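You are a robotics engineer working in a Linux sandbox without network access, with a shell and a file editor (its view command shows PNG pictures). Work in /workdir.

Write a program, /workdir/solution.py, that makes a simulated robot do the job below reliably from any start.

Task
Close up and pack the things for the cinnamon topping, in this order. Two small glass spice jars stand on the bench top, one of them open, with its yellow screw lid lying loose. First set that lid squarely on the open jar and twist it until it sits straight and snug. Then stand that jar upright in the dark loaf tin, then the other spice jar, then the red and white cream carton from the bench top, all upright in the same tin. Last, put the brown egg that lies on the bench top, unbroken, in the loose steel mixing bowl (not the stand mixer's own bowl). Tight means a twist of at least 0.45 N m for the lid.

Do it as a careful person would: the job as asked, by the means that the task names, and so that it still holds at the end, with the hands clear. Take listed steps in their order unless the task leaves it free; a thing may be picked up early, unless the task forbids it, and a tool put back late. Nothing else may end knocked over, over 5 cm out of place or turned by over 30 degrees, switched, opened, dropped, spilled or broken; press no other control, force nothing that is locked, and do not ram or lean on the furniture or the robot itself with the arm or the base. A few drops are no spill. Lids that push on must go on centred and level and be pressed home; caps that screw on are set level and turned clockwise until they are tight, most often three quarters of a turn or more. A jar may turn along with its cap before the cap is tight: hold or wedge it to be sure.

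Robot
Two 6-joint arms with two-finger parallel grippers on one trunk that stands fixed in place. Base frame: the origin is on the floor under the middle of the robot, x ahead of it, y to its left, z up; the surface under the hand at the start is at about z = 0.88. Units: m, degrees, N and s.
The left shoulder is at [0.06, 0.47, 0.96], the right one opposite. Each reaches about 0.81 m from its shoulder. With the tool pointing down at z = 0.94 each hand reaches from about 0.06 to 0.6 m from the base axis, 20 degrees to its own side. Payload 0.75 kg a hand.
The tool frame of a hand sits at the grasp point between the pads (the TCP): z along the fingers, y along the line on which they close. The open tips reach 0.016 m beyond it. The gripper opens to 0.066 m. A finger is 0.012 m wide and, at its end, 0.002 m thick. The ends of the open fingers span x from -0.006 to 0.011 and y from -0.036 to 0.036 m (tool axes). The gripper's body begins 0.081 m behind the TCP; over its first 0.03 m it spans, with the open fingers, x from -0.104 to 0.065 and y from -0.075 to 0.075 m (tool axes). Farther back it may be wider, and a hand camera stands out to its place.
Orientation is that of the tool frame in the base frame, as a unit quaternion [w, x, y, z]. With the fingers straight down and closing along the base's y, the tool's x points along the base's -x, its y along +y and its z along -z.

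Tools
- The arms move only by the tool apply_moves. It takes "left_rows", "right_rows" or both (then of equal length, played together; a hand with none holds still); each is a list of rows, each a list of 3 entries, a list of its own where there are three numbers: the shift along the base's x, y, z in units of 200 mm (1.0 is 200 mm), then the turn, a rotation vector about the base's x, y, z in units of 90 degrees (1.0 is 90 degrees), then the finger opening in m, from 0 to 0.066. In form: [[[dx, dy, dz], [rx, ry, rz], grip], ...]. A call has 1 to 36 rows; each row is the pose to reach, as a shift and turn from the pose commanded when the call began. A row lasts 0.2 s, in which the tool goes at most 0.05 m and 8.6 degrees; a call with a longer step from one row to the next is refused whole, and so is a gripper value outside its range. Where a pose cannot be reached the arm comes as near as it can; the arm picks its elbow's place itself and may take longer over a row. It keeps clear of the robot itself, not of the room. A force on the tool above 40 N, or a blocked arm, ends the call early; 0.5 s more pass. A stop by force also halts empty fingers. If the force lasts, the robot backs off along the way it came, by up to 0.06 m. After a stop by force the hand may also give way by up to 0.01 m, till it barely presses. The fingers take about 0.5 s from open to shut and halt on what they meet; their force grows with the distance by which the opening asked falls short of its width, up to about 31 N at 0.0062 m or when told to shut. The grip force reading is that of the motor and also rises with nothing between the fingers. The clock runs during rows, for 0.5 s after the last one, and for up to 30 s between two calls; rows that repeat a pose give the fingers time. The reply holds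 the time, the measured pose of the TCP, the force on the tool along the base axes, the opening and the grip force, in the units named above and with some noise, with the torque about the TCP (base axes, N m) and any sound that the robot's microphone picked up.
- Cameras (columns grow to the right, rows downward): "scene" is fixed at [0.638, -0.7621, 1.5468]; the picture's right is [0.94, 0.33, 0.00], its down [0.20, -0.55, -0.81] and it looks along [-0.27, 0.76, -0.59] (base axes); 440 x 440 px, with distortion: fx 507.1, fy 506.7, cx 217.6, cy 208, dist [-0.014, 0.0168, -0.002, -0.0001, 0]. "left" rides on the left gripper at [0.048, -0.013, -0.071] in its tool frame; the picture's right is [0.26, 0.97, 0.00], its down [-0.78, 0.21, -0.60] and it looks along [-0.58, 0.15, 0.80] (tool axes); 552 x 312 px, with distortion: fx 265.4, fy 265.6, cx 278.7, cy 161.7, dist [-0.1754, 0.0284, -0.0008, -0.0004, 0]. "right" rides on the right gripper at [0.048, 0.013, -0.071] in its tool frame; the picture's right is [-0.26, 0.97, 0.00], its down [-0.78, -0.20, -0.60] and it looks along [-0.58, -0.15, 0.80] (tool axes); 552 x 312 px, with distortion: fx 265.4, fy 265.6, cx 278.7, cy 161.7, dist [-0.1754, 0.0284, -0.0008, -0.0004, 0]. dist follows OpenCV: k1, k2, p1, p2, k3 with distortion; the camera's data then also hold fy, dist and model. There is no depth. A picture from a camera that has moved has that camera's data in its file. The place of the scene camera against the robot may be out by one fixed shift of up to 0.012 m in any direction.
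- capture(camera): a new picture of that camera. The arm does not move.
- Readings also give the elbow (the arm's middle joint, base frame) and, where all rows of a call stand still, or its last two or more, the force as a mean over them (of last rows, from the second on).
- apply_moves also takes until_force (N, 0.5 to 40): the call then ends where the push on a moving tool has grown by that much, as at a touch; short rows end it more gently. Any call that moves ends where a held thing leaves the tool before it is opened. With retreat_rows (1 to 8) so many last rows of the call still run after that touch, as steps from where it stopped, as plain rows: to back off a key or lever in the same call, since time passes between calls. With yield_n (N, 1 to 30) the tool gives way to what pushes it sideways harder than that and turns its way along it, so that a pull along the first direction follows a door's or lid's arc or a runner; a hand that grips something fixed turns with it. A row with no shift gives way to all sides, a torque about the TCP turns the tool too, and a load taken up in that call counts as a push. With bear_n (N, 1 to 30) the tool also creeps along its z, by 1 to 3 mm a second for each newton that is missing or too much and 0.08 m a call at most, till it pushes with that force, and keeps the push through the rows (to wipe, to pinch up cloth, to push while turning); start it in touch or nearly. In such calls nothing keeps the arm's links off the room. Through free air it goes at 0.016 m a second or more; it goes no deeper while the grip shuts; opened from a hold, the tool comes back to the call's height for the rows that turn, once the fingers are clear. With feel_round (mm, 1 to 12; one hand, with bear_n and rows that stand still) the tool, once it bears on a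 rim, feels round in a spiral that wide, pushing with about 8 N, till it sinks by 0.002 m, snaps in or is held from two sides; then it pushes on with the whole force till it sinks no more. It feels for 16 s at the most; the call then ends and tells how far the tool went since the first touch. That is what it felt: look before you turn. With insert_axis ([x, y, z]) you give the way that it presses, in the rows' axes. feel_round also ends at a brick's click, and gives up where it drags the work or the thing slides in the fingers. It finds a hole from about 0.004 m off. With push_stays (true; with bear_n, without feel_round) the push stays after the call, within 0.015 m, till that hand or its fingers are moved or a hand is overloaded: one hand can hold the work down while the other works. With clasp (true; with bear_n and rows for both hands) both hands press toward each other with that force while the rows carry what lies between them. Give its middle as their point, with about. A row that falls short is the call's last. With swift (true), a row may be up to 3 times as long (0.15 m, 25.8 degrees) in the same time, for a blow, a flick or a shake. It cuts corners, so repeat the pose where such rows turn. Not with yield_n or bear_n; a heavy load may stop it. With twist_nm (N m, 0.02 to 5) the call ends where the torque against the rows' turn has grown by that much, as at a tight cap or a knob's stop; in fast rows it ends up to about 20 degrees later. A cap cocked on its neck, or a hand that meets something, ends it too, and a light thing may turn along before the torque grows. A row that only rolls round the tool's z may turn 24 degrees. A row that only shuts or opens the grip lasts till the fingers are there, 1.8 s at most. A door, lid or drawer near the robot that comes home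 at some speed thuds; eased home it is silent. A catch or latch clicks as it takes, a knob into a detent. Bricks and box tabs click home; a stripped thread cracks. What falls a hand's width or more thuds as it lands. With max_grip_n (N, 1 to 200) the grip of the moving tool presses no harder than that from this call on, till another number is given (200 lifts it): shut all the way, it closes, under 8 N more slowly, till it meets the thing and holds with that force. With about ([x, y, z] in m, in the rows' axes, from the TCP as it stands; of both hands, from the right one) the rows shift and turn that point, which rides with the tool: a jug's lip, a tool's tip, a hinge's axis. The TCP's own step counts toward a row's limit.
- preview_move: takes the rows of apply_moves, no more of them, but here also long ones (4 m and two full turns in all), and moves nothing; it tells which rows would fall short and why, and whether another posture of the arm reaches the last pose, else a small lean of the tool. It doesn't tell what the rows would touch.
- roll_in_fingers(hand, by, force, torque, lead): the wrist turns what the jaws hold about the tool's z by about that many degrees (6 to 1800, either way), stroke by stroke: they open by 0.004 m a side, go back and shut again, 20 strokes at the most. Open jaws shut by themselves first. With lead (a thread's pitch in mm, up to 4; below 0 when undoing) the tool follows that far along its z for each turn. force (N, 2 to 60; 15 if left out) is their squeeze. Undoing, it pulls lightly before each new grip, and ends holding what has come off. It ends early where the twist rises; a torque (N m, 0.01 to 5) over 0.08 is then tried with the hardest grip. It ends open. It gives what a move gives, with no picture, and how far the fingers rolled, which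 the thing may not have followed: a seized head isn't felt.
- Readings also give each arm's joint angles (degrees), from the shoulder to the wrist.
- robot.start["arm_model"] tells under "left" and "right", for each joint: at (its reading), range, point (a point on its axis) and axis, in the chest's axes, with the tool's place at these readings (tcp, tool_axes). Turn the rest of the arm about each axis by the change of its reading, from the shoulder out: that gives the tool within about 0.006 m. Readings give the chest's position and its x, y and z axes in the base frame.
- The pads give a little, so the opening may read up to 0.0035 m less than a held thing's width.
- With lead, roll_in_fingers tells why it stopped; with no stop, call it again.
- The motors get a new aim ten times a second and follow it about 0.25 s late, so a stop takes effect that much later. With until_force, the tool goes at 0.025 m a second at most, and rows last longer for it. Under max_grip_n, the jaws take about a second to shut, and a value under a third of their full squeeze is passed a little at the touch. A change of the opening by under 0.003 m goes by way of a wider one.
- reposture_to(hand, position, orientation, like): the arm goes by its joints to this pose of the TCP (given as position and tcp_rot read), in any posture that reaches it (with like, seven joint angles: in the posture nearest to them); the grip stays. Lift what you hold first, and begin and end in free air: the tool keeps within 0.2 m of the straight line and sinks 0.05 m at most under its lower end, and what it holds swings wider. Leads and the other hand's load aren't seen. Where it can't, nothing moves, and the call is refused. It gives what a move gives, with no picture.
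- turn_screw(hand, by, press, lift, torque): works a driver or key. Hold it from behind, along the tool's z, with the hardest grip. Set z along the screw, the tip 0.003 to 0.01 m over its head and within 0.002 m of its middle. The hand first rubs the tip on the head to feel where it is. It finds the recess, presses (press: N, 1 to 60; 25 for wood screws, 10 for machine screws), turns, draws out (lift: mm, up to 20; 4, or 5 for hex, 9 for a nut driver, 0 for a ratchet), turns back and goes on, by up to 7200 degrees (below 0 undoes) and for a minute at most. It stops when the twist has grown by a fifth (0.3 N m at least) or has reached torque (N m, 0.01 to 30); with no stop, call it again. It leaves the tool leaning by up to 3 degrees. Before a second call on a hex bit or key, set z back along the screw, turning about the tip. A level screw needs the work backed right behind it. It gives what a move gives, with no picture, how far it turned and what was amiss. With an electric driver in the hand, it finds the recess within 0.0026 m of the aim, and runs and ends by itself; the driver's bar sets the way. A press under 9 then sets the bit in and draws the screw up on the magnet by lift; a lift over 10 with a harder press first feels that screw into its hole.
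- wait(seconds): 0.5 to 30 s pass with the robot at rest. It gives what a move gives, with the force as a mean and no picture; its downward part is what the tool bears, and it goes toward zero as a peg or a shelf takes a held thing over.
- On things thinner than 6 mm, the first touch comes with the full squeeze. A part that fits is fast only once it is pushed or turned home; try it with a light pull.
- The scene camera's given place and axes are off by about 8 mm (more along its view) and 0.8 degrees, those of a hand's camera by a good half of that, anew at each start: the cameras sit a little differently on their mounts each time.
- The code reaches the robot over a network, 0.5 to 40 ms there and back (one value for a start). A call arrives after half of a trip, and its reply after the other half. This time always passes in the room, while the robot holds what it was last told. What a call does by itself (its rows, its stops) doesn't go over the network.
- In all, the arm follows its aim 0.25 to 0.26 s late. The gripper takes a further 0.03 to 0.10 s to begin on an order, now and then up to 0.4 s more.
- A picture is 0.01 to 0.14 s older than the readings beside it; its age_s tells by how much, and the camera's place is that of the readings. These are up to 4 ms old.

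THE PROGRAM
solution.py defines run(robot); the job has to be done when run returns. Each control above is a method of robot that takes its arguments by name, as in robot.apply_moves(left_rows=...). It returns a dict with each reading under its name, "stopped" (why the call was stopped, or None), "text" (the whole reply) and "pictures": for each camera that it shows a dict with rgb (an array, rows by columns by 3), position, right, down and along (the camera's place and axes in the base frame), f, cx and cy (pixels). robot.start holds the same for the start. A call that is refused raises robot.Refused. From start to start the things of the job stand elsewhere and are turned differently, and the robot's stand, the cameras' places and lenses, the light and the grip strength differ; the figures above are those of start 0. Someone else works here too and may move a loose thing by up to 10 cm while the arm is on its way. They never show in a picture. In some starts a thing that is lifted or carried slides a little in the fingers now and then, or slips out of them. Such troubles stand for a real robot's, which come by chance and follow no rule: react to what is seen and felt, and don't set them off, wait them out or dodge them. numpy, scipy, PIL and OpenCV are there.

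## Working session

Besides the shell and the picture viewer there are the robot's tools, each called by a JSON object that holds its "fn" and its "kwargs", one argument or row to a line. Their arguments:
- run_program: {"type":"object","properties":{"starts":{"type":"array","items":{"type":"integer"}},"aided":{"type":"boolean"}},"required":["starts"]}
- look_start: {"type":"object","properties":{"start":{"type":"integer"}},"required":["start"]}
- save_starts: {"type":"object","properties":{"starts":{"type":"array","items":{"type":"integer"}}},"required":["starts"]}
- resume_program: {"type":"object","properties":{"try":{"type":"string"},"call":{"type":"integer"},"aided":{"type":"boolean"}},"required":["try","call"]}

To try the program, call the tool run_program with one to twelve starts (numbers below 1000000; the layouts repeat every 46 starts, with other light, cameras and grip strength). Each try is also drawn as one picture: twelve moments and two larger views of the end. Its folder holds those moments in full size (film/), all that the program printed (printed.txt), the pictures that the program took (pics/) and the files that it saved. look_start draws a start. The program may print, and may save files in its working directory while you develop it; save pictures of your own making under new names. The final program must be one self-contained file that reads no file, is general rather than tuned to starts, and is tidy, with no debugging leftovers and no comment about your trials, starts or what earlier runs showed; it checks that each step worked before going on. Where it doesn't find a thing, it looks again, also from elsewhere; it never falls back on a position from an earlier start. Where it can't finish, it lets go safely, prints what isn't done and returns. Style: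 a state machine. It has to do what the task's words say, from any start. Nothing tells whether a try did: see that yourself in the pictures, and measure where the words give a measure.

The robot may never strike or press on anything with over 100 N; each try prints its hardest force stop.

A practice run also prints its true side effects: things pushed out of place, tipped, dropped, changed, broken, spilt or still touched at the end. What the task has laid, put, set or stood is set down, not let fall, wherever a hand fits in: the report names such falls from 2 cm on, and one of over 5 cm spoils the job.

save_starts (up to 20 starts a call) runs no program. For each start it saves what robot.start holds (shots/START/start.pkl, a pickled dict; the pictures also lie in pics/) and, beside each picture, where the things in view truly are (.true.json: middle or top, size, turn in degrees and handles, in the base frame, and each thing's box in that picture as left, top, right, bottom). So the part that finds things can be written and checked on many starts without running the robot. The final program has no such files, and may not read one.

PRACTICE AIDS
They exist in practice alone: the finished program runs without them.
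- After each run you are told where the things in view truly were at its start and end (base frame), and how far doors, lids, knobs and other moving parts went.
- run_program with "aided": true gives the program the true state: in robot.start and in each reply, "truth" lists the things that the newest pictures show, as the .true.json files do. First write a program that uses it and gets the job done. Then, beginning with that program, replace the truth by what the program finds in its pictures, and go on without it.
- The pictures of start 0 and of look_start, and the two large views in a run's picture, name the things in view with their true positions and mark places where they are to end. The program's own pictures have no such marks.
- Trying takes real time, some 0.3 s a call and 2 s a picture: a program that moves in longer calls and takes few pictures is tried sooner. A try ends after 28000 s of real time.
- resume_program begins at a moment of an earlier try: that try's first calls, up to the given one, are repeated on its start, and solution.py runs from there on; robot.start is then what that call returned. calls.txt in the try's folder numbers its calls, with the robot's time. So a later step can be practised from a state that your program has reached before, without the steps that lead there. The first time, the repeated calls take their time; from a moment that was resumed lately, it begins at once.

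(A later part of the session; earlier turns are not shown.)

```bash
cd /workdir && cat src/p6_plan.py
```

```text
# ---------------------------------------------------------------------------------------------
# Room for the hand
# ---------------------------------------------------------------------------------------------

def finger_spheres(opening):
    """The fingers as rows of (x, y, z, radius) in the tool frame."""
    spheres = []
    for z in (0.013, 0.004, -0.006, -0.018, -0.032, -0.048, -0.068):
        radius, low, high = (np.interp(-z, [-0.016, 0.045, 0.085], values) for values in
                             ([0.002, 0.010, 0.016], [-0.006, -0.019, -0.030], [0.008, 0.026, 0.026]))
        spheres += [(x, side * (opening / 2 + radius), z, radius)
                    for x in (low + radius, high - radius) for side in (-1, 1)]
    return np.array(spheres)


BODY_SPHERES = np.array([(x, y, -0.095, 0.015) for x in (-0.011, 0.011) for y in np.linspace(-0.061, 0.061, 6)]
                        + [(x, y, -0.104, 0.015) for x in (-0.04, -0.066, -0.092) for y in (-0.012, 0.012)]
                        + [(0.052, y, -0.075, 0.016) for y in (-0.012, 0.012)]
                        + [(0.04, 0.0, -0.105, 0.026), (-0.09, 0.0, -0.135, 0.032)]
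                        + [(0.0, 0.0, z, 0.042) for z in (-0.135, -0.175, -0.215)])


def gripper_spheres(opening):
    return np.concatenate([finger_spheres(opening), BODY_SPHERES])


def carried(poses, spheres):
    """The centres of the spheres at each of the poses."""
    return spheres[:, :3] @ np.swapaxes(poses[..., :3, :3], -1, -2) + poses[..., None, :3, 3]


def arm_body(arm, angles):
    """The spheres of the open hand and of the forearm, in the base frame."""
    tool, _, points = arm.chain(angles)
    spheres = gripper_spheres(OPEN)
    return np.r_[np.c_[carried(tool, spheres), spheres[:, 3]], np.c_[np.linspace(points[2], points[4], 7), [0.04] * 7]]


def penalty(gap, wanted):
    return np.where(gap < 0.002, np.inf, 10 * ramp(gap, wanted, 0.0) ** 3)


def strain(arm, tools):
    """The cost of holding the tool at each of the poses, and the joint angles there."""
    angles, spare = arm.postures(tools)
    leeway, bend = np.degrees(arm.leeway(angles)), np.degrees(angles[..., 4])
    cost = (3 * ramp(spare, 0.11, 0.005) ** 2 + 2 * ramp(leeway, 15, 0) ** 2 + 2 * ramp(bend, 28, 10) ** 2
            + 0.2 * (angles[..., 3] / 1.6) ** 2 + 0.2 * (angles[..., 5] / 1.6) ** 2)
    return np.where((spare > 0.008) & (leeway > 2) & (bend > 10), cost, np.inf), angles


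class Room:
    """What is known of the bench and of the things on it."""

    LEDGE = 0.045

    def __init__(self):
        self.things, self.bench, self.edge = {}, BENCH, 0.25

    def others(self, *names):
        return [thing for name, thing in self.things.items() if name not in names]

    def within(self, name):
        """The names of a thing and of what is in it."""
        return [name] + [other for other, thing in self.things.items() if self.things[name].holds(thing)]

    def lid_on_jar(self):
        offset = apply(np.linalg.inv(self.things["open jar"].pose), self.things["lid"].pose[:3, 3])
        return norm(offset[:2]) < 0.01 and offset[2] > 0.07

    def resting(self, name):
        """A thing at the height at which it rests on the bench, in a vessel or on the jar."""
        thing = self.things[name]
        level = FLOOR * any(other.holds(thing) for other in self.others(name))
        if name == "lid" and self.lid_on_jar():
            level = SEAT
        return Thing(thing.shape, shifted(thing.pose, (self.bench + level - thing.foot()) * UP), thing.score)

    def above_bench(self, points):
        """How far points are from the bench, and from the robot's ledge that lies before and below it."""
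        height = points[..., 2] - self.bench
        beside = np.hypot(np.maximum(self.edge - points[..., 0], 0.0), np.maximum(height, 0.0))
        return np.minimum(np.where(beside > 0, beside, height), height + self.LEDGE)

    def gaps(self, poses, spheres, skip=(), bench=True):
        """For each obstacle, how near the spheres come to it at each of the poses."""
        centres = carried(poses, spheres)
        distances = [thing.distance(centres) for thing in self.others(*skip)]
        distances.append(self.above_bench(centres) if bench else np.ones(centres.shape[:-1]))
        return np.array([(distance - spheres[:, 3]).min(-1) for distance in distances])

    def crowding(self, pose_sets, spheres, skip=(), bench=True, wanted=0.02):
        """The cost of nearness to obstacles, for each series of poses that runs through the sets."""
        return penalty(np.min([self.gaps(poses, spheres, skip, bench) for poses in pose_sets], 0), wanted).sum(0)

    def exposure(self, tools):
        """The cost of taking the hand's body low over the bench, or far back, where other gear stands."""
        centres = carried(tools, BODY_SPHERES)
        low = (centres[..., 2] - BODY_SPHERES[:, 3]).min(-1) - self.bench
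        back = (centres[..., 0] + BODY_SPHERES[:, 3]).max(-1) - np.maximum(self.edge + 0.26, tools[..., 0, 3] + 0.04)
        return 2 * ramp(low, 0.05, 0.02) + 3 * ramp(back, 0.0, 0.08)


# ---------------------------------------------------------------------------------------------
# Planning grasps and ways
# ---------------------------------------------------------------------------------------------

class Grip:
    """The ways to hold a thing, each a tool pose in its frame with a cost, and the fingers' settings."""

    def __init__(self, options, width, widths, force=200.0, stand_off=0.075):
        self.poses, self.costs = (np.array(column) for column in zip(*options))
        self.width, self.widths, self.force, self.stand_off = width, widths, force, stand_off
        self.before, self.after = min(width + 0.022, OPEN), min(width + 0.014, OPEN)

    def fits(self, width):
        return self.widths[0] <= width <= self.widths[1]


def side_grasps(heights, headings, leans):
    return [(make_pose(height * UP, tool_axes(heading, lean, roll)), 25 * (height - heights[0]) + (lean / 50) ** 2)
            for height in heights for heading in headings for lean in leans for roll in (0, 180)
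            if lean or not roll]


def egg_grasps():
    return [(make_pose([-0.003, 0.0, 0.0255 - 0.00005 * lean], tool_axes(side + skew, lean, roll)),
             (skew / 22) ** 2 + (lean / 25) ** 2)
            for side in (0, 180) for skew in range(-60, 61, 10) for lean in (0, 12, 24, 36, 48) for roll in (0, 180)]


def rim_grasps():
    return [(make_pose(0.089 * toward(place) + 0.088 * UP,
                       tool_axes(place + 180, slope, roll) @ turn([0.0, np.radians(lean), 0.0])),
             ((slope - 14) / 10) ** 2 + (lean / 35) ** 2)
            for place in AROUND for slope in (14, 20, 26) for roll in (-90, 90) for lean in range(-45, 46, 15)]


AROUND = range(0, 360, 15)
FLOOR, SEAT = 0.004, 0.089
HOLD_HEIGHT, HOLD_BACK, LID_HOLD = 0.042, 0.06, 0.017
TIN_SLOTS = {"open jar": -0.072, "other jar": -0.006, "carton": 0.066}
JAR_GRIP = Grip(side_grasps((0.055, 0.068), AROUND, (0, 15, 30, 45, 60)), 0.041, (0.026, 0.046))
GRIPS = {OPEN_JAR: JAR_GRIP, JAR: JAR_GRIP,
         LID: Grip(side_grasps((0.022,), AROUND, (0,)), 0.0375, (0.03, 0.042), stand_off=0.06),
         CARTON: Grip(side_grasps((0.078, 0.092, 0.105), range(0, 360, 90), (0, 15, 30, 45, 60)), 0.054, (0.046, 0.062)),
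         EGG: Grip(egg_grasps(), 0.043, (0.032, 0.058), force=10.0, stand_off=0.07),
         BOWL: Grip(rim_grasps(), 0.008, (0.0, 0.02), force=12.0, stand_off=0.05)}


class Transfer:
    """A hand, its grasp in the thing's frame, the pose that the thing is to get, and the tool's way there."""

    def __init__(self, cost, hand, grasp, goal=None, way=None):
        self.cost, self.hand, self.grasp, self.goal, self.way = cost, hand, grasp, goal, way


def at_level(pose, level):
    return shifted(pose, (level - pose[2, 3]) * UP)


def pick_costs(room, hand, name):
    """The cost of each way for the hand to pick the thing."""
    thing = room.things[name]
    grip = GRIPS[thing.shape]
    tools = thing.pose @ grip.poses
    costs = grip.costs + strain(hand.arm, tools)[0] + 0.3 * strain(hand.arm, backed(tools, grip.stand_off))[0]
    costs[tools[:, 2, 2] > -0.45] = np.inf
    near = np.isfinite(costs)
    way_in = [backed(tools[near], share * grip.stand_off) for share in (0.0, 0.3, 0.6, 1.0)]
    own_gap = (thing.distance(carried(way_in[0], BODY_SPHERES)) - BODY_SPHERES[:, 3]).min(-1)
    costs[near] += (room.crowding(way_in, gripper_spheres(grip.before), [name]) + penalty(own_gap, 0.02)
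                    + room.exposure(way_in[0]))
    return costs


def place_costs(room, hand, name, tools):
    """The cost of letting go at each of the poses, many of which may be alike, and the joint angles there."""
    _, first, inverse = np.unique(np.round(tools, 4).reshape(len(tools), 16) + 0.0, True, True, axis=0)
    tools = tools[first]
    costs, angles = strain(hand.arm, tools)
    costs += 0.5 * strain(hand.arm, shifted(tools, 0.02 * UP))[0]
    near = np.isfinite(costs)
    way_out = [shifted(tools[near], rise * UP) for rise in (0.0, 0.025)]
    spheres = gripper_spheres(GRIPS[room.things[name].shape].after)
    costs[near] += room.crowding(way_out, spheres, [name]) + room.exposure(way_out[0])
    return costs[inverse.ravel()], angles[inverse.ravel()]


def loaded_spheres(shape, grasp):
    """The gripper and the thing that it holds."""
    load = np.c_[apply(np.linalg.inv(grasp), shape.skin[:, :3]), shape.skin[:, 3]]
    return np.concatenate([gripper_spheres(GRIPS[shape].width), load])


def carrying_way(room, hand, name, grasp, start, end, angles):
    """The lowest way, straight or round a corner, from over the start to over the end; None if there is none."""
    shape = room.things[name].shape
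    spheres = loaded_spheres(shape, grasp)
    middle = make_pose(end[:3, 3], turn(difference(end, start)[1] / 2) @ start[:3, :3])
    corners = [[], [shifted(middle, [start[0, 3] - end[0, 3], 0, 0])], [shifted(middle, [0, start[1, 3] - end[1, 3], 0])]]
    for rise in (0.0,) if shape.hollow else (0.016, 0.034, 0.06, 0.086, 0.1, 0.12, 0.155, 0.19):
        level = max(start[2, 3], end[2, 3] + rise, start[2, 3] + rise - (room.things[name].foot() - room.bench))
        for corner in corners:
            way = [at_level(pose, level) for pose in (start, *corner, end)]
            across = np.array([pose for leg in zip(way, way[1:]) for pose in between(*leg, 0.015, 8.0)])
            if room.gaps(across, spheres, room.within(name), not shape.hollow).min() > 0.011:
                return way if hand.joint_path([*way, end], start=angles) is not None else None
    return None


def plan_transfer(room, hands, name, goals, goal_costs, grasp=None):
    """The cheapest way to get the thing to one of the goals, by any grasp or by the one it is held in."""
    thing, plans = room.things[name], []
    for hand in hands:
        grasps = GRIPS[thing.shape].poses if grasp is None else grasp[None]
        picks = pick_costs(room, hand, name) if grasp is None else np.zeros(1)
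        used, aimed = np.nonzero(np.isfinite(picks[:, None] + goal_costs))
        if not len(used):
            continue
        starts, ends = thing.pose @ grasps[used], goals[aimed] @ grasps[used]
        before, (places, after) = hand.arm.postures(starts)[0], place_costs(room, hand, name, ends)
        costs = (picks[used] + goal_costs[aimed] + places + 0.4 * (after - before)[:, 5] ** 2
                 + 8 * norm(ends[:, :3, 3] - starts[:, :3, 3]))
        tries = collections.Counter()
        for k in np.argsort(costs)[:np.isfinite(costs).sum()][:2000]:
            place = tuple(goals[aimed[k], :3, 3])
            if tries[place] < 8:
                way = carrying_way(room, hand, name, grasps[used[k]], starts[k], ends[k], before[k])
                tries[place] += 8 if way else 1
                if way:
                    cost = costs[k] + 40 * (way[-1][2, 3] - ends[k, 2, 3])
                    plans.append(Transfer(cost, hand, grasps[used[k]], goals[aimed[k]], way))
    return min(plans, key=lambda plan: plan.cost, default=None)


def standing_goals(room, name, places, costs, yaw=0.0, count=4, skip=()):
    """Upright poses of the thing, turned in every way, at the cheapest of the places where it has room."""
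    skin = room.things[name].shape.skin
    goals = make_pose(np.asarray(places)[:, None], np.array([yawed(yaw + step) for step in AROUND]))
    costs = np.asarray(costs)[:, None] + room.crowding([goals], skin[skin[:, 2] > 0.012], [name, *skip], False)
    best = np.argsort(costs.min(1))[:count]
    return goals[best].reshape(-1, 4, 4), costs[best].ravel()


def tin_goals(room, name):
    """Places in the tin. They are filled from the end that lies to the right and far from the robot."""
    tin = room.things["tin"].pose
    along = tin[:3, 0] * np.sign(tin[:3, 0] @ [-0.5, 1.0, 0.0])
    steps = np.arange(-0.078, 0.079, 0.006)
    costs = np.minimum(np.abs(steps - TIN_SLOTS[name]), 0.04) * 150
    return standing_goals(room, name, tin[:3, 3] + steps[:, None] * along + FLOOR * UP, costs, bearing(along))


def hold_options(room, holder, places):
    """For each place of the open jar, the cheapest level grasp from off the bench's edge, and its cost."""
    axes = np.array([tool_axes(heading, 90) for heading in range(-50, -9, 5)])
    tools = make_pose(places[:, None] + HOLD_HEIGHT * UP, axes)
    way_in = [backed(tools, distance) for distance in (0.0, 0.03, HOLD_BACK)]
    costs = (strain(holder.arm, tools.reshape(-1, 4, 4))[0].reshape(len(places), -1)
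             + room.crowding(way_in, gripper_spheres(OPEN), ["open jar", "lid"]))
    return tools[np.arange(len(places)), costs.argmin(1)], costs.min(1)


def capping_costs(room, holder, turner, places):
    """How well the jar can be held and its lid be turned at each of the places."""
    spare = turner.arm.postures(make_pose(places + 0.125 * UP, tool_axes(0, 0)))[1]
    return (hold_options(room, holder, places)[1] + np.where(spare > 0.01, 8 * ramp(spare, 0.1, 0.01) ** 2, np.inf)
            + 6 * ramp(places[:, 0] - room.edge, 0.04, 0.02))


def capping_goals(room, holder, turner):
    places = np.array([[room.edge + depth, y, room.bench] for depth in (0.036, 0.044) for y in np.arange(-0.3, 0.05, 0.015)])
    lid_distance = norm(places - room.things["lid"].pose[:3, 3])
    costs = capping_costs(room, holder, turner, places) + 6 * ramp(lid_distance, 0.11, 0.05) ** 2
    return standing_goals(room, "open jar", places, costs, count=6)


def bench_goals(room, name):
    """Free places on the front of the bench."""
    places = np.array([[room.edge + depth, y, room.bench] for depth in (0.05, 0.08, 0.11) for y in np.arange(-0.36, 0.37, 0.03)])
    return standing_goals(room, name, places, 5 * norm(places - room.things[name].middle()), count=6)


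def bowl_goals(room, places, costs):
    """The bowl slid to those of the places where it has room."""
    bowl = room.things["bowl"]
    goals = make_pose(places, bowl.pose[:3, :3])
    return goals, costs + room.crowding([goals], bowl.shape.skin, room.within("bowl"), False)


def plan_egg_release(room, hand, egg_in_tool, bowl):
    """The cheapest tool pose at which the egg is at the bottom of the bowl, or nearly: (pose, drop, cost)."""
    heading = bearing(bowl.pose[:3, 3] - hand.arm.shoulder)
    axes = np.array([tool_axes(heading + side, lean, roll) for side in (-15, 0, 15) for lean in range(0, 49, 3)
                     for roll in (-165, -150, -20, 0, 20, 150, 165)])
    spots = np.array([(nearer, drop) for nearer in (0.0, 0.008, 0.016) for drop in (0.0, 0.005, 0.01, 0.015, 0.03)])
    middles = bowl.pose[:3, 3] - spots[:, :1] * toward(heading) + (FLOOR + 0.0215 + spots[:, 1:]) * UP
    tools = make_pose(middles[:, None] - axes @ egg_in_tool, axes).reshape(-1, 4, 4)
    drops = np.repeat(spots[:, 1], len(axes))
    costs, angles = strain(hand.arm, tools)
    costs += 400 * drops + 0.15 * np.abs(angles[:, 5] - hand.angles()[5])
    near, spheres = np.isfinite(costs), gripper_spheres(GRIPS[EGG].after)
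    costs[near] += penalty((bowl.distance(carried(tools[near], spheres)) - spheres[:, 3]).min(-1), 0.012)
    best = costs.argmin()
    return tools[best], drops[best], costs[best]


def viewpoints(room, hand, target):
    """Up to three poses, from different sides, at which the hand's camera has a target in plain view."""
    poses, heading = [], bearing(target - hand.arm.shoulder)
    for side in (-45, 0, 45):
        tools = np.array([make_pose(at_level(make_pose(target), room.bench + 0.33)[:3, 3]
                                    - 0.3 * np.tan(np.radians(lean + 21)) * toward(heading + side),
                                    tool_axes(heading + side, lean)) @ make_pose(-hand.arm.mount[:3, 3])
                          for lean in (-10, 0, 10, 20, 30)])
        costs = strain(hand.arm, tools)[0] + np.arange(5) * 0.5 + np.where(tools[:, 0, 3] < 0.17, np.inf, 0.0)
        if np.isfinite(costs.min()):
            poses.append(tools[costs.argmin()])
    return poses


def lookout(hand, target):
    """A pose, out of the way on the hand's own side, at which its camera faces a target."""
    side = np.sign(hand.arm.shoulder[1])
    place = np.array([0.27, side * 0.38, 1.17])
    heading = bearing(target - [0.12, side * 0.42, 0.0])
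    lean = np.degrees(np.arctan2((target - place) @ toward(heading) + 0.07, place[2] + 0.05 - target[2])) - 21
    return make_pose(place, tool_axes(heading, np.clip(lean, 0.0, 45.0)))


def plan_swing(room, hand, goal, spheres, other_hand, skip=()):
    """A path of joint angles to a pose: the arm rises from its shoulder, swings across and sinks again."""
    def lifted(angles, height):
        while angles[1] > hand.arm.limits[1, 0] + 0.05:
            if (carried(hand.arm.forward(angles), spheres)[:, 2] - spheres[:, 3]).min() > room.bench + height:
                break
            angles = angles - [0.0, 0.02, 0.0, 0.0, 0.0, 0.0]
        return angles

    def leg(one, other):
        return np.linspace(one, other, int(np.abs((other - one) * [2, 2, 2, 1, 1, 1]).max() / 0.12) + 2)

    start, (end, spare) = hand.angles(), hand.arm.postures(goal)
    if spare < Arm.SLACK or hand.arm.leeway(end) < 0:
        return None
    other_body = arm_body(other_hand.arm, other_hand.angles())
    for height in (0.125, 0.16, 0.2, 0.25):
        across = leg(lifted(start, height), lifted(end, height))
        path = np.concatenate([leg(start, across[0]), across[1:], leg(across[-1], end)[1:]])
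        gaps = room.gaps(np.array([hand.arm.forward(angles) for angles in across]), spheres, skip)
        bodies = np.array([arm_body(hand.arm, angles) for angles in path])
        apart = (norm(bodies[:, :, None, :3] - other_body[:, :3]) - bodies[:, :, 3:] - other_body[:, 3]).min((1, 2))
        if gaps.min() > 0.02 and gaps[-1].min() > 0.07 and apart.min() > min(0.02, apart[0] - 0.002):
            return path
    return None
```

```bash
cd /workdir && cat src/p7_scout.py; cat dev/spy.py dev/rec.py; cat dev/ed.py dev/ctx.sh
```

```text
# ---------------------------------------------------------------------------------------------
# Keeping track of the things
# ---------------------------------------------------------------------------------------------

SHAPES = {"tin": TIN, "bowl": BOWL, "carton": CARTON, "other jar": JAR, "lid": LID, "open jar": OPEN_JAR, "egg": EGG}
MIDDLE = np.array([0.42, 0.0, BENCH])

# Poses (x, y, z, heading, lean, roll) that show the whole bench and work every joint.
TOUR = {"left": [(0.20, 0.51, 1.18, 5, 30, 75), (0.26, 0.37, 1.17, -20, 30, 85), (0.27, 0.29, 1.16, -70, -5, 0),
                 (0.21, 0.30, 1.14, -55, 35, -50), (0.34, 0.31, 1.29, -70, 40, -80), (0.45, 0.14, 1.21, -50, 35, -45),
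                 (0.27, 0.18, 1.20, -30, 35, 0), (0.20, 0.07, 1.24, -50, 40, 0), (0.21, 0.07, 1.17, -50, 20, 0),
                 (0.18, 0.02, 1.10, -15, 20, -45), (0.24, 0.08, 1.18, 10, 20, 0)],
        "right": [(0.18, -0.24, 1.25, 25, 35, 80), (0.50, -0.24, 1.16, -20, 30, 35), (0.47, -0.25, 1.17, 50, 25, 85),
                  (0.47, -0.20, 1.25, 5, 40, 0), (0.43, -0.12, 1.19, 10, 35, 0), (0.42, -0.14, 1.11, -25, 5, 0),
                  (0.22, -0.05, 1.16, 10, 25, 15), (0.30, -0.18, 1.14, -15, -15, -30),
                  (0.29, -0.19, 1.13, 10, 25, -65), (0.42, -0.19, 1.18, 60, 10, -40), (0.30, -0.19, 1.24, 35, 15, 0)]}


def rests(shape):
    """The ways in which a thing may come to rest on the bench."""
    if shape in (JAR, OPEN_JAR, CARTON):
        return [np.eye(4), make_pose([0.0, 0.0, shape.points[:, 0].max()], turn([0.0, np.pi / 2, 0.0]))]
    return [np.eye(4)]


class Scout:
    """Moves the hands through free air and keeps the picture of the room up to date."""

    GONE, SEEN, FOUND = 0.25, 0.38, 0.48

    def __init__(self, robot):
        self.readings = dict(robot.start)
        self.hands = [Hand(robot, name, self.readings) for name in HANDS]
        self.room = Room()
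        self.things = self.room.things
        self.tours = 0

    def other(self, hand):
        return self.hands[1 - self.hands.index(hand)]

    def look(self, hand):
        view, other = hand.look(), self.other(hand)
        view.other_hand = [carried(other.pose(), spheres) for spheres in (finger_spheres(other.width()), BODY_SPHERES)]
        return view

    def travel(self, hand, goal):
        spheres = loaded_spheres(self.things[hand.load].shape, hand.grasp) if hand.load else gripper_spheres(OPEN)
        path = plan_swing(self.room, hand, goal, spheres, self.other(hand), [hand.load])
        if path is None:
            raise Setback(f"the {hand.name} hand has no free way")
        hand.run(path)

    def park(self, hand, target=None):
        """Take a free hand out of the way, facing the target if there is one."""
        goal = lookout(hand, MIDDLE if target is None else target)
        shift, rotation = difference(goal, hand.pose())
        if not hand.load and (norm(shift) > 0.02 or (target is not None and norm(rotation) > 0.15)):
            self.travel(hand, goal)

    def swing(self, hand, goal):
        self.park(self.other(hand))
        self.travel(hand, goal)

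    def look_from(self, poses_of):
        """Pictures by each free hand from those poses, listed by the given function, that it can get to."""
        views = []
        for hand in [hand for hand in self.hands if not hand.load]:
            for pose in poses_of(hand):
                with contextlib.suppress(Setback):
                    self.swing(hand, pose)
                    views.append(self.look(hand))
            self.park(hand)
        return views

    def tour(self):
        """Pictures of the whole bench, taken from other places each time."""
        aside = np.array([(0, 0, 0, 0, 0, 0), (0.02, -0.02, 0.02, 15, -10, 0), (0.02, 0.02, 0, -15, -5, 0)])[self.tours % 3]
        self.tours += 1
        return self.look_from(lambda hand: [make_pose(row[:3], tool_axes(*row[3:])) for row in TOUR[hand.name] + aside])

    def in_view(self, name, views):
        thing, others = self.things[name], self.room.others(name)
        points = apply(thing.pose, thing.shape.skin[:, :3])
        points = points[points[:, 2] > thing.middle()[2]]
        return [view for view in views if norm(thing.middle() - view.position) < 0.75
                and view.shows(view.project(points), view.hidden(thing, others)).mean() > 0.7]

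    def refit(self, name, views, shift=0.012):
        thing = self.room.resting(name)
        degrees = 800 * shift if thing.shape.symmetry or not thing.upright() else 0.0
        rounds = (1.0, 0.3, 0.08) if shift < 0.02 else (1.0, 0.4, 0.15, 0.04)
        return fit(thing, views, bench_moves(shift, degrees, 0.003), self.room.others(name), rounds)

    def sight(self, name, views):
        """Measure anew where a thing is, near its last place. Returns whether it is seen there."""
        seen = self.refit(name, views)
        if seen.score > self.SEEN:
            self.things[name] = seen
        return seen.score > self.SEEN

    def find(self, name, views, nearby=True):
        """Look for a thing in the views, near its last place or all over the bench. Returns whether it is found."""
        known = self.things.get(name)
        shape = known.shape if known else SHAPES[name]
        plan = Plan(views, self.room.bench, *((known.middle()[:2], (0.26, 0.26)) if nearby else ()))
        found = [plan.find(shape, self.room.others(name), rest, 0.005) for rest in rests(shape)]
        found += [self.refit(name, views)] if known else []
        best = max(filter(None, found), key=lambda thing: thing.score, default=None)
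        if best and best.score > self.FOUND:
            self.things[name] = best
        return self.things.get(name) is not known

    def search(self, name):
        """Find a thing that may not be where it was, from several sides and then from all over."""
        target = self.things[name].middle()
        views = self.look_from(lambda hand: viewpoints(self.room, hand, target) + [lookout(hand, target)])
        if not (self.find(name, views) or self.find(name, views + self.tour(), False)):
            raise Setback(f"the {name} cannot be found")

    def track(self, views, needed=None):
        """Check that the things in view are still in their places, and search for those that are not."""
        for name in [name for name in self.things if name not in [hand.load for hand in self.hands]]:
            showing = self.in_view(name, views)
            if showing or name == needed:
                stayed, moved = (self.refit(name, showing or views, shift).score for shift in (0.004, 0.03))
                if stayed < max(self.SEEN if name == needed else self.GONE, moved - 0.15):
                    self.search(name)

    def track_load(self, hand, views):
        """See how the held thing sits in the fingers, in which it may have slid or turned."""
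        tool, thing = hand.pose(), self.things[hand.load]
        thing.pose = tool @ np.linalg.inv(hand.grasp)
        x, y, z = tool[:3, :3].T
        still = np.zeros(3)
        moves = np.array([np.r_[0.004 * x, still], np.r_[0.003 * y, still], np.r_[0.005 * z, still],
                          np.r_[still, 0.1 * y]])
        starts = [Thing(thing.shape, shifted(thing.pose, -slide * UP)) for slide in np.arange(0.0, 0.04, 0.009)]
        fits = [fit(start, views, moves, self.room.others(hand.load), (1.0, 0.5, 0.2, 0.08)) for start in starts]
        best = max(fits, key=lambda seen: seen.score + 0.06 * (seen is fits[0]))
        if best.score > self.SEEN:
            self.things[hand.load], hand.grasp = best, np.linalg.inv(best.pose) @ tool


# ======== development spy (not part of the final program) ========
import time as _time
_NAMES={id(v):k for k,v in list(globals().items()) if isinstance(v,Shape)}
def _snap(job): return {n:(_NAMES[id(t.shape)],t.pose.copy(),float(t.score)) for n,t in job.things.items()}
def _fmt(t): return f"{t.pose[:3,3].round(4)} tilt{np.degrees(np.arccos(np.clip(t.pose[2,2],-1,1))):.0f} s{t.score:.2f}"
_last=[None]; _fit=fit
def fit(*a,**k):
    _last[0]=_fit(*a,**k); return _last[0]
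_look=Hand.look
def _lk(self):
    v=_look(self); v.call=len(REC.calls); _truth(); return v
Hand.look=_lk
_TR={}
def _truth():
    for t in REC.truth or []:
        if 'centre' not in t or t['name'] not in ('lid','spice jar','single cream carton','egg','loaf tin','steel mixing bowl'): continue
        c=np.array(t['centre']+[t.get('tilt',0)/1000]); L=_TR.setdefault(t['name']+str(t['size'][0]),[])
        if not L or min(norm(c-o) for o in L)>.0025:
            if len(REC.calls)>50: log('      truth',t['name'],t['centre'],t.get('yaw'),t.get('tilt'))
            L.append(c)
def _wrap(cls,n,after=None,before=None):
    f=getattr(cls,n)
    def g(self,*a,**k):
        b=before(self,*a,**k) if before else None
        r=f(self,*a,**k)
        if after: after(self,r,b,*a,**k)
        return r
    g.__name__=n; setattr(cls,n,g)
def _note(job,kind,name,views,thing):
    REC.notes.append(dict(kind=kind,name=name,call=len(REC.calls),views=[v.call for v in views],shape=_NAMES[id(thing.shape)],pose=thing.pose.copy(),score=float(thing.score),things=_snap(job),bench=job.room.bench,edge=job.room.edge,errors={h.name:h.arm.errors for h in job.hands}))
def _state(n):
    def b(self):
        log('==',n,self.errand.name if self.errand else '',f'real {_time.time()-_T0:.0f}s')
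        if n=='pick':
            t=self.transfer; a=self.things[self.errand.name].pose@t.grasp
            log('   plan',t.hand.name,f'cost {t.cost:.1f} lean {np.degrees(np.arccos(-a[2,2])):.0f} h {t.grasp[2,3]:.3f} q',np.degrees(t.hand.arm.postures(a)[0]).round(0),'goal',None if t.goal is None else t.goal[:3,3])
        if n=='choose': REC.saves[len(REC.calls)]=_save(self)
        if n=='choose' and 'survey' not in _TR:
            _TR['survey']=[]; log('   bench',self.room.bench,'edge',self.room.edge)
    _wrap(Job,n,before=b)
_T0=_time.time()
for _n in [n for n,f in vars(Job).items() if n in 'survey review choose pick carry set_down slide carry_egg hold_jar tighten release_jar recover give_up final_check'.split()+globals().get('_MORE',[])]: _state(_n)
def _sight(self,r,b,name,views,*a,**k):
    s=_last[0]; log('   sight',name,[v.call for v in views][-6:],'d',((s.pose-b)[:3,3]*1000).round(1),_fmt(s),'' if r else 'NOT SEEN'); _note(self,'sight',name,views,s)
_wrap(Scout,'sight',_sight,lambda self,name,*a,**k:self.things[name].pose.copy())
def _find(self,r,b,name,views,*a,**k):
    log('   find',name,len(views),_fmt(self.things[name]) if r else 'NOT FOUND')
    if r: _note(self,'find',name,views,self.things[name])
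_wrap(Scout,'find',_find)
def _refit(self,r,b,name,views,shift=0.012):
    if shift==0.004: _TR['stay']=[r]
    if shift==0.03:
        s=_TR['stay'][0]; _note(self,'track',name,views,s)
        if name==self.errand.name or name==self.errand.destination or s.score<.45 or r.score>s.score+.08: log('   track',name,[v.call for v in views],'d',((s.pose-self.things[name].pose)[:3,3]*1000).round(0),f'{s.score:.2f} wide',((r.pose-self.things[name].pose)[:3,3]*1000).round(0),f'{r.score:.2f}')
_wrap(Scout,'refit',_refit)
_wrap(Scout,'search',before=lambda self,name:log('   SEARCH',name))
def _load(self,r,b,hand,views):
    d=np.linalg.inv(hand.grasp); o=np.linalg.inv(b); t=self.things[hand.load]
    log('   load',hand.load,[v.call for v in views],'w',hand.width(),'slid(tool)',((apply(d,t.shape.middle)-apply(o,t.shape.middle))*1000).round(1),np.degrees(difference(d,o)[1]).round(1),_fmt(t),'KEPT' if hand.grasp is b else ''); _note(self,'load',hand.load,views,t)
_wrap(Scout,'track_load',_load,lambda self,hand,views:hand.grasp)
def _run_(self,r,b,path,**k):
    d=difference(self.pose(),self.arm.forward(path[-1])); rd=self.readings; n=self.name
    if len(REC.calls)>50: log('     ',n[0],self.pose()[:3,3].round(4),'err',(d[0]*1000).round(1),f'{np.degrees(norm(d[1])):.1f}','F',np.array(rd[n+'_wrist_force']).round(0),'w',self.width(),'' if k.get('free',True) else 'press',r or '')
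_wrap(Hand,'follow',_run_)
_wrap(Hand,'set_grip',lambda self,r,b,o,**k:log('      grip',self.name[0],o,'w',self.width(),self.readings[self.name+'_grasp_force'],self.pose()[:3,3].round(4),r or ''))
_wrap(Job,'spin',lambda self,r,b,*a,**k:log('      spin',a,'q5',np.degrees(self.turner.read_angles()[5]).round(1),self.turner.pose()[:3,3].round(4),'Tz',self.torque(),self.readings['left_wrist_torque'][2],'w',self.turner.width(),(r or '')[:40]))
_print=print
def print(*a): log('!!',*a); _print(*a)

def _save(job):
    simple={k:v for k,v in vars(job).items() if isinstance(v,(bool,int,float,type(None),np.ndarray,collections.Counter))}
    return _pickle.dumps(dict(simple=simple,things=_snap(job),room={k:v for k,v in vars(job.room).items() if k!='things'},readings={k:v for k,v in job.readings.items() if k.startswith(('left','right'))},
        hands=[dict(aim=h.aim,grip=h.grip,load=h.load,grasp=h.grasp) for h in job.hands],arms=[dict(vars(h.arm)) for h in job.hands]))
_RESUME=None
_init=Job.__init__
def _init2(self,robot):
    if _RESUME:
        import base64,zlib
        S,start=_pickle.loads(zlib.decompress(base64.b64decode(_RESUME))); S=_pickle.loads(S); robot.start=start; robot.calls+=[('skip',{},{},[])]*_CALL
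    _init(self,robot)
    if _RESUME:
        vars(self).update(S['simple']); vars(self.room).update(S['room']); self.readings.update(S['readings'])
        self.things.update({k:Thing(globals()[s],p,sc) for k,(s,p,sc) in S['things'].items()})
        for h,a,b in zip(self.hands,S['hands'],S['arms']): vars(h).update(a); vars(h.arm).update(b)
        self.survey=self.choose
Job.__init__=_init2
def _tight(self,r,b): log('   turned',self.turned,'tight',self.tight)
_wrap(Job,'tighten',_tight)


# ======== development recorder (not part of the final program) ========
import pickle as _pickle, builtins as _b, traceback as _tb, sys as _sys
class _Rec:
    def __init__(s,robot):
        s._r=robot; s.start=robot.start; s.Refused=robot.Refused; s.calls=[]; s.truth=robot.start.get('truth'); s.t=0; s.notes=[]; s.saves={}
    def __getattr__(s,n):
        f=getattr(s._r,n)
        def g(**kw):
            r=f(**kw); s.truth=r.get('truth',s.truth); s.t=r.get('time',s.t)
            fr=_sys._getframe(1); st=[]
            while fr and len(st)<7: st.append(fr.f_code.co_name); fr=fr.f_back
            c=dict(r); c['pictures']={k:{**p,'rgb':cv2.imencode('.png',np.asarray(p['rgb']))[1]} for k,p in r.get('pictures',{}).items()}
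            s.calls.append((n,kw,c,st)); return r
        return g
_run=run; _F=None; REC=None
def log(*a):
    _b.print(f'[{len(REC.calls)} {REC.t:.0f}s]',*a,file=_F,flush=True)
def run(robot):
    global _F,REC
    np.set_printoptions(precision=4,suppress=True,linewidth=200)
    REC=_Rec(robot); _F=open('out.txt','w')
    try: _run(REC)
    except Exception:
        log(_tb.format_exc()); raise
    finally:
        _F.close(); _pickle.dump(dict(start=dict(REC.start),calls=REC.calls,notes=REC.notes,saves=REC.saves),open('log.pkl','wb'))
def sub(p,*pairs):
    p='/workdir/'+p; s=open(p).read()
    for a,b in zip(pairs[::2],pairs[1::2]):
        assert s.count(a)==1,(p,a,s.count(a)); s=s.replace(a,b)
    open(p,'w').write(s)
def cut(p,a,b,new):
    """replace from the start of a up to the start of b"""
    p='/workdir/'+p; s=open(p).read(); assert s.count(a)==1,(a,s.count(a)); i=s.index(a); j=s.index(b,i+1) if b else len(s)
    open(p,'w').write(s[:i]+new+s[j:])
#!/bin/bash
# ctx.sh RUN PATTERN BEFORE AFTER [nth]: compact log lines round the nth match
f=$(ls -d /workdir/runs/$1* | head -1)/out.txt; n=$(grep -n "$2" $f | sed -n "${5:-1}p" | cut -d: -f1)
sed -n "$((n>$3?n-$3:1)),$((n+$4))p" $f | sed -E 's/^\[([0-9]+) [0-9]+s\] +/\1 /; s/ real [0-9]+s//; s/  +/ /g; s/\[ /[/g; s/ \]/]/g; s/\. / /g; s/\.\]/]/g; s/ \(the readings.*//; s/; the commanded.*//' | cut -c1-150
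```

```bash
cd /workdir && ls runs | tail -20; cat dev/t20.py; cat dev/notes.py; cat dev/resume.py; nproc; for r in runs/021*; do echo $r; grep -h '!!' $r/out.txt | cut -c1-150; tail -1 $r/out.txt | cut -c1-60; done
```

```text
013_start0
014_start0
015_start0
016_start0
017_start2
018_start2
018_start6
019_start10
019_start12
019_start2
019_start6
020_start6
021_start0
021_start1
021_start10
021_start12
021_start3
021_start4
021_start5
021_start7
from lib import *
def moves(run):
    D=pickle.load(open(f'/workdir/runs/{run}/log.pkl','rb')); out={}
    for h in HANDS:
        arm=Arm(h,D['start']); rd=D['start']; q=np.radians(rd[h+'_joint angles'])[Arm.JOINTS]; cmd=read_tool(rd,h); R=[]
        q=arm.inverse(cmd,q,False); lastq=q; H=Hand.__new__(Hand); H.arm=arm
        for k,(n,kw,r,st) in enumerate(D['calls']):
            if n!='apply_moves' or h+'_rows' not in kw: continue
            path=[lastq]
            for s,t,g in kw[h+'_rows']:
                P=make_pose(cmd[:3,3]+np.array(s)*.2,turn(np.array(t)*np.pi/2)@cmd[:3,:3]); path.append(arm.inverse(P,path[-1],False))
            qa=arm.inverse(read_tool(r,h),np.radians(r[h+'_joint angles'])[Arm.JOINTS],False)
            cmd=read_tool(r,h) if r['stopped'] else P; lastq=qa if r['stopped'] else path[-1]
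            R.append(dict(k=k+1,aim=path[-1],q=qa,dq=qa-q,path=np.array(path),stop=r['stopped'],st=st,w=r[h+'_width'],g=kw[h+'_rows'][-1][2],sag=H.give(qa)[0],band=H.give(qa)[1],spare=arm.postures(P)[1],z=P[2,3])); q=qa
        out[h]=R
    return out
if __name__=='__main__':
  for run in ['021_start%d'%s for s in (0,1,3,5,7,10,12)]+['019_start6']:
    M=moves(run); line=run[4:].ljust(8)
    for h,R in M.items():
        for j in (0,1,2,4):
            X=[];Y=[]
            for m in R:
                p=m['path'][:,j]; d=np.diff(p); d=d[np.abs(d)>1e-5]
                if m['stop'] or m['g']==0 or len(d)<1 or abs(m['dq'][j])<np.radians(.3): continue
                s=np.sign(d[-1]); tail=0
                for x in d[::-1]:
                    if np.sign(x)!=s: break
                    tail+=abs(x)
                if tail<3*m['band'][j] : continue
                X.append([1,m['sag'][j]*57.3,-s*m['band'][j]*57.3]); Y.append((m['q'][j]-m['aim'][j])*57.3)
            X=np.array(X);Y=np.array(Y); c=np.linalg.lstsq(X,Y,rcond=None)[0]; e=Y-X@c
            line+=f" {h[0]}{j}:{c[0]:5.2f} "+(f"{c[1]:.2f} " if j in(1,2) else '')+f"b{c[2]:.2f} ±{e.std():.2f}"
    print(line)
"""notes.py RUN [filter ...]: crops of the fits in a run. filter: name or call or lo-hi or 'low'"""
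from lib import *
import _all
def open_run(run):
    run=glob.glob(f'/workdir/runs/{run}*')[0].split('/')[-1] if not os.path.exists(f'/workdir/runs/{run}') else run
    D,arms,V=load(run,calib=False)
    if D['notes']:
        for h,e in D['notes'][-1]['errors'].items(): arms[h].errors=e
        for v in V: v.update(); v.fingers=v.finger_mask(4)
    return D,arms,{v.call:v for v in V}
def things_of(n): return {k:Thing(getattr(_all,s),p.copy(),sc) for k,(s,p,sc) in n['things'].items()}
if __name__=='__main__':
    D,arms,V=open_run(sys.argv[1]); ims=[]; fl=sys.argv[2:]
    names=[f for f in fl if not f[0].isdigit() and f!='low']; rng=[tuple(map(int,(f+'-'+f).split('-')[:2])) for f in fl if f[0].isdigit()]
    for n in D['notes']:
        if names and n['name'].replace(' ','') not in names: continue
        if rng and not any(lo<=n['call']<=hi for lo,hi in rng): continue
        if 'low' in fl and n['score']>.45: continue
        T=things_of(n); th=Thing(getattr(_all,n['shape']),n['pose']); oth=[t for k,t in T.items() if k!=n['name']]
        vs=sorted([V[c] for c in n['views'] if V[c].may_show(th)],key=lambda v:norm(v.position-th.middle()))[:3]
        for v in vs: ims.append(label(crop(v,th,oth,230,1.5),f"{n['call']}/{v.call}{v.arm.name[0]} {n['kind'][0]} {n['name']} {n['score']:.2f}"))
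    print(len(ims)); cv2.imwrite('/workdir/m1.png',mont(ims[:35],7))
"""resume.py RUN [CALL]: builds solution.py so that it goes on from that choose state"""
import sys,glob,pickle,base64,zlib,os
d=glob.glob(f'/workdir/runs/{sys.argv[1]}*')[0]; D=pickle.load(open(d+'/log.pkl','rb'))
if len(sys.argv)<3: print(d,sorted(D['saves'])); sys.exit()
k=int(sys.argv[2]); start={a:b for a,b in D['start'].items() if a!='truth'}
start['pictures']={h:{a:b for a,b in p.items() if a!='rgb'} for h,p in start['pictures'].items()}
open('/workdir/dev/_res.py','w').write(f"_CALL={k}\n_RESUME={base64.b64encode(zlib.compress(pickle.dumps((D['saves'][k],start))))!r}\n")
os.system(f"/workdir/dev/b.sh 'dev/_res.py {' '.join(sys.argv[3:])}'"); print(os.path.basename(d),k)
2
runs/021_start0
[109 212s] !! Setback in tighten: the fingers met something on the way to the lid
[251 449s] !! Setback in carry_egg: the right arm was stopped: stopped in row 3 (right hand): the force on the tool passed its limit at 40 N (the read
[254 450s] !! Setback in carry_egg: the right arm was stopped: stopped in row 4 (right hand): the force on the tool passed its limit at 40 N (the read
[267 463s] !! Setback in review: the right arm was stopped: stopped in row 3 (right hand): the force on the tool passed its limit at 40 N (the reading
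[272 471s] !! The job is done.
[272 471s] !! The job is done.
runs/021_start1
[102 217s] !! Setback in carry: the egg cannot be found
[111 227s] !! Setback in set_down: the lid does not go down on the neck
[117 234s] !! Setback in set_down: the lid does not go down on the neck
[126 244s] !! Setback in set_down: the lid does not go down on the neck
[349 611s] !! Setback in review: the egg cannot be found
[408 723s] !! Setback in review: the egg cannot be found
[445 799s] !! Setback in review: the egg cannot be found
[492 894s] !! Setback in review: the egg cannot be found
[551 1005s] !! Setback in review: the egg cannot be found
[588 1080s] !! The job is done.
[588 1080s] !! The job is done.
runs/021_start10
[152 300s] !! Setback in set_down: the open jar met something on the way down
[156 304s] !! Setback in set_down: the open jar met something on the way down
[161 309s] !! Setback in set_down: the open jar met something on the way down
[320 597s] !! The job is done.
[320 597s] !! The job is done.
runs/021_start12
[308 580s] !! The job is done.
[308 580s] !! The job is done.
runs/021_start3
[85 178s] !! Setback in set_down: the lid does not go down on the neck
[255 478s] !! Setback in review: the egg cannot be found
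[302 573s] !! Setback in review: the egg cannot be found
[361 684s] !! Setback in review: the egg cannot be found
[398 759s] !! Setback in review: the egg cannot be found
[445 854s] !! Setback in review: the egg cannot be found
[504 966s] !! The job is done.
[504 966s] !! The job is done.
runs/021_start4
[170 323s] !! Setback in pick: the left arm was stopped: stopped in row 8 (left hand): the held thing left the tool; the commanded pose is now the mea
[190 359s] !! Setback in choose: there is no way to move the other jar
[194 363s] !! Setback in choose: there is no way to move the other jar
[197 363s] !! Setback in choose: there is no way to move the other jar
[200 363s] !! Setback in choose: there is no way to move the other jar
[203 363s] !! Setback in choose: there is no way to move the other jar
[206 363s] !! Setback in choose: there is no way to move the other jar
[209 363s] !! Setback in choose: there is no way to move the other jar
[212 363s] !! Not done: stand the other jar in the tin; stand the carton in the tin; put the egg in the bowl
[212 363s] !! Not done: stand the other jar in the tin; stan
runs/021_start5
[252 440s] !! Setback in carry_egg: the right arm was stopped: stopped in row 5 (right hand): the force on the tool passed its limit at 40 N (the read
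[263 450s] !! Setback in carry_egg: the right arm was stopped: stopped in row 3 (right hand): the force on the tool passed its limit at 40 N (the read
[316 556s] !! The job is done.
[316 556s] !! The job is done.
runs/021_start7
[211 391s] !! Setback in slide: the right arm was stopped: stopped in row 4 (right hand): the held thing left the tool; the commanded pose is now the 
[304 571s] !! The job is done.
[304 571s] !! The job is done.
```

```bash
cd /workdir/dev && python3 t20.py; cd ..; dev/ctx.sh 021_start10 "met something on the way down" 14 22; echo; dev/ctx.sh 021_start0 "fingers met" 14 3
```

```text
start0   l0:-0.28 b-0.48 ±0.81 l1:-0.38 1.08 b1.31 ±0.30 l2:-0.04 1.00 b1.10 ±0.58 l4: 0.21 b1.28 ±0.53 r0:-0.49 b-0.52 ±0.83 r1: 0.86 0.05 b1.45 ±1.00 r2: 5.61 -18.66 b1.35 ±1.47 r4: 1.53 b1.11 ±1.41
start1   l0:-0.17 b-0.64 ±0.80 l1:-0.16 0.82 b1.04 ±0.50 l2:-0.63 2.27 b1.55 ±0.87 l4: 0.17 b1.69 ±0.60 r0:-0.56 b-0.57 ±0.85 r1: 0.05 0.46 b1.24 ±0.69 r2: 2.46 -6.40 b1.71 ±1.23 r4: 0.20 b1.46 ±1.10
start3   l0:-1.65 b-2.10 ±1.47 l1: 1.45 -1.10 b0.66 ±0.70 l2:-4.07 8.51 b1.26 ±1.39 l4: 1.56 b2.55 ±1.20 r0:-0.73 b1.86 ±0.87 r1: 1.18 0.24 b1.10 ±0.93 r2:-12.08 28.92 b2.26 ±1.46 r4: 1.51 b1.26 ±1.28
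start5   l0:-0.17 b0.12 ±0.78 l1:-0.17 1.01 b1.15 ±0.38 l2: 1.32 -2.51 b1.24 ±0.71 l4:-0.12 b1.44 ±0.63 r0:-0.11 b0.81 ±0.72 r1: 0.83 0.24 b1.26 ±0.89 r2: 6.73 -21.77 b0.89 ±1.33 r4: 1.36 b2.23 ±1.33
start7   l0:-0.21 b0.40 ±0.64 l1: 0.00 0.96 b1.26 ±0.45 l2:-0.04 1.10 b1.31 ±0.51 l4:-0.02 b1.62 ±0.38 r0: 0.00 b1.00 ±1.00 r1: 0.99 0.20 b0.71 ±1.11 r2: 1.83 -9.39 b-0.03 ±1.93 r4: 1.96 b1.59 ±1.88
start10  l0:-1.61 b-3.76 ±1.77 l1: 0.78 -0.83 b1.31 ±1.00 l2: 3.54 -7.78 b3.43 ±2.18 l4: 0.47 b3.68 ±1.83 r0:-0.60 b1.70 ±0.92 r1: 1.42 -0.33 b1.09 ±0.74 r2:-4.54 9.19 b1.46 ±1.33 r4: 1.21 b2.37 ±1.13
start12  l0:-0.18 b-0.09 ±0.61 l1:-0.16 0.75 b1.14 ±0.50 l2: 6.86 -17.29 b1.27 ±1.03 l4:-0.03 b1.92 ±0.69 r0:-0.61 b1.20 ±0.88 r1: 1.01 -0.00 b1.38 ±0.79 r2:-2.84 5.69 b2.07 ±1.24 r4: 0.86 b1.93 ±1.11
start6   l0:-1.10 b-2.61 ±1.09 l1: 0.77 -0.32 b1.23 ±0.46 l2: 3.26 -8.62 b2.23 ±1.14 l4: 1.01 b0.80 ±0.84 r0:-0.34 b-0.50 ±0.70 r1: 1.43 -0.55 b0.90 ±0.71 r2:-4.60 10.74 b1.25 ±1.25 r4: 1.20 b1.38 ±1.15
144 l [0.3993 -0.1537 1.0326] err [1.3 0.3 -10.2] 0.8 F [2 -2 -10] w 0.0409 
144 == carry open jar
145 truth spice jar [0.393, -0.147, 1.011] -150.0 1
145 truth lid [0.393, -0.147, 1.056] 6.0 1
145 load open jar [145] w 0.0409 slid(tool) [0 0 0] [0 0 0] [0.399 -0.1529 0.9638] tilt1 s0.60 KEPT
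147 l [0.546 0.0807 1.0418] err [-2 -1.4 -1.9] 0.3 F [-5 7 -6] w 0.0409 
148 truth spice jar [0.539, 0.088, 1.018] -107.0 0
148 truth lid [0.539, 0.088, 1.063] 49.0 0
148 load open jar [148] w 0.0409 slid(tool) [0 0 0] [0 0 0] [0.5457 0.0808 0.9729] tilt0 s0.60 KEPT
149 track tin [149] d [-3 2 -2] 0.67 wide [-4 0 -1] 0.61
149 == set_down open jar
150 l [0.5485 0.0825 1.0425] err [0.5 0.5 0.8] 0.4 F [-0 -2 0] w 0.0409 
151 l [0.5481 0.0829 0.9806] err [0.1 0.8 7] 0.6 F [2 -2 4] w 0.0409 
152 l [0.5473 0.0814 1.0361] err [-0.7 -0.7 -5.6] 0.6 F [4 -4 -10] w 0.0409 
152 !! Setback in set_down: the open jar met something on the way down
152 == recover open jar
152 == carry open jar
153 truth spice jar [0.54, 0.089, 1.013] -107.0 0
153 truth lid [0.54, 0.089, 1.057] 49.0 0
153 load open jar [153] w 0.0409 slid(tool) [0 0 0] [0 0 0] [0.5475 0.082 0.9673] tilt0 s0.60 KEPT
154 track tin [154] d [-3 2 -2] 0.67 wide [-3 2 -2] 0.63
154 == set_down open jar
155 l [0.5487 0.0835 0.9808] err [0.8 1.4 7.1] 0.5 F [1 -3 4] w 0.0409 
156 l [0.5502 0.0791 1.0304] err [2.3 -2.9 -5.7] 0.5 F [2 -0 -9] w 0.0409 
156 !! Setback in set_down: the open jar met something on the way down
156 == recover open jar
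156 == carry open jar
157 truth spice jar [0.543, 0.086, 1.007] -107.0 0
157 truth lid [0.543, 0.086, 1.052] 49.0 0
157 load open jar [157] w 0.0409 slid(tool) [0 0 0] [0 0 0] [0.5498 0.0796 0.9615] tilt0 s0.60 KEPT
158 track tin [158] d [-3 3 -2] 0.67 wide [-3 1 -1] 0.61
158 == set_down open jar
159 l [0.5477 0.082 1.0305] err [-0.3 -0 0.2] 0.4 F [15 -19 -1] w 0.0409 
160 l [0.5459 0.0841 0.9799] err [-2.1 2 6.2] 0.8 F [-0 -2 4] w 0.0409 
161 l [0.5478 0.083 1.0239] err [-0.2 0.9 -6.4] 0.3 F [1 -2 -9] w 0.0409 
161 !! Setback in set_down: the open jar met something on the way down
161 == recover open jar

96 == choose lid
96 == hold_jar lid
98 l [0.2339 -0.0181 0.9216] err [0.1 -2.7 -0.1] 0.9 F [2 12 7] w 0.066 
99 sight open jar [99] d [-4.3 4 3.3] [0.2887 -0.0218 0.8831] tilt0 s0.47 
100 l [0.2303 -0.0093 0.9214] err [0.8 2 -3.6] 1.0 F [0 -17 -10] w 0.066 
101 l [0.23 -0.0108 0.9245] err [0.5 0.5 -0.4] 0.1 F [-0 1 -9] w 0.066 
102 l [0.2888 -0.021 0.93] err [0.2 0.7 5.1] 0.4 F [-3 14 4] w 0.066 
103 l [0.2888 -0.0216 0.9253] err [0.2 0.2 0.4] 0.2 F [-1 16 6] w 0.066 
104 grip l 0.0 w 0.0412 31.1 [0.2891 -0.0228 0.9253] 
105 == tighten open jar
106 r [0.2937 -0.0227 1.0261] err [0.7 3.1 0.3] 0.6 F [-14 -25 -10] w 0.0592 
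107 sight lid [107] d [1.2 4 0.3] [0.2943 -0.0218 0.9691] tilt0 s0.50 
108 r [0.2926 -0.0237 0.9786] err [-1.7 -1.9 -7.5] 0.5 F [15 26 6] w 0.0592 
109 r [0.2933 -0.0242 1.0337] err [-1 -2.5 7.6] 0.1 F [-14 -24 -12] w 0.0592 
109 !! Setback in tighten: the fingers met something on the way to the lid
109 == recover open jar
111 grip l 0.0552 w 0.0552 0.1 [0.2886 -0.0246 0.9258] 
112 l [0.2292 -0.0134 0.921] err [-0.3 0.2 -4.6] 0.5 F [-0 -16 -10] w 0.0552 
```

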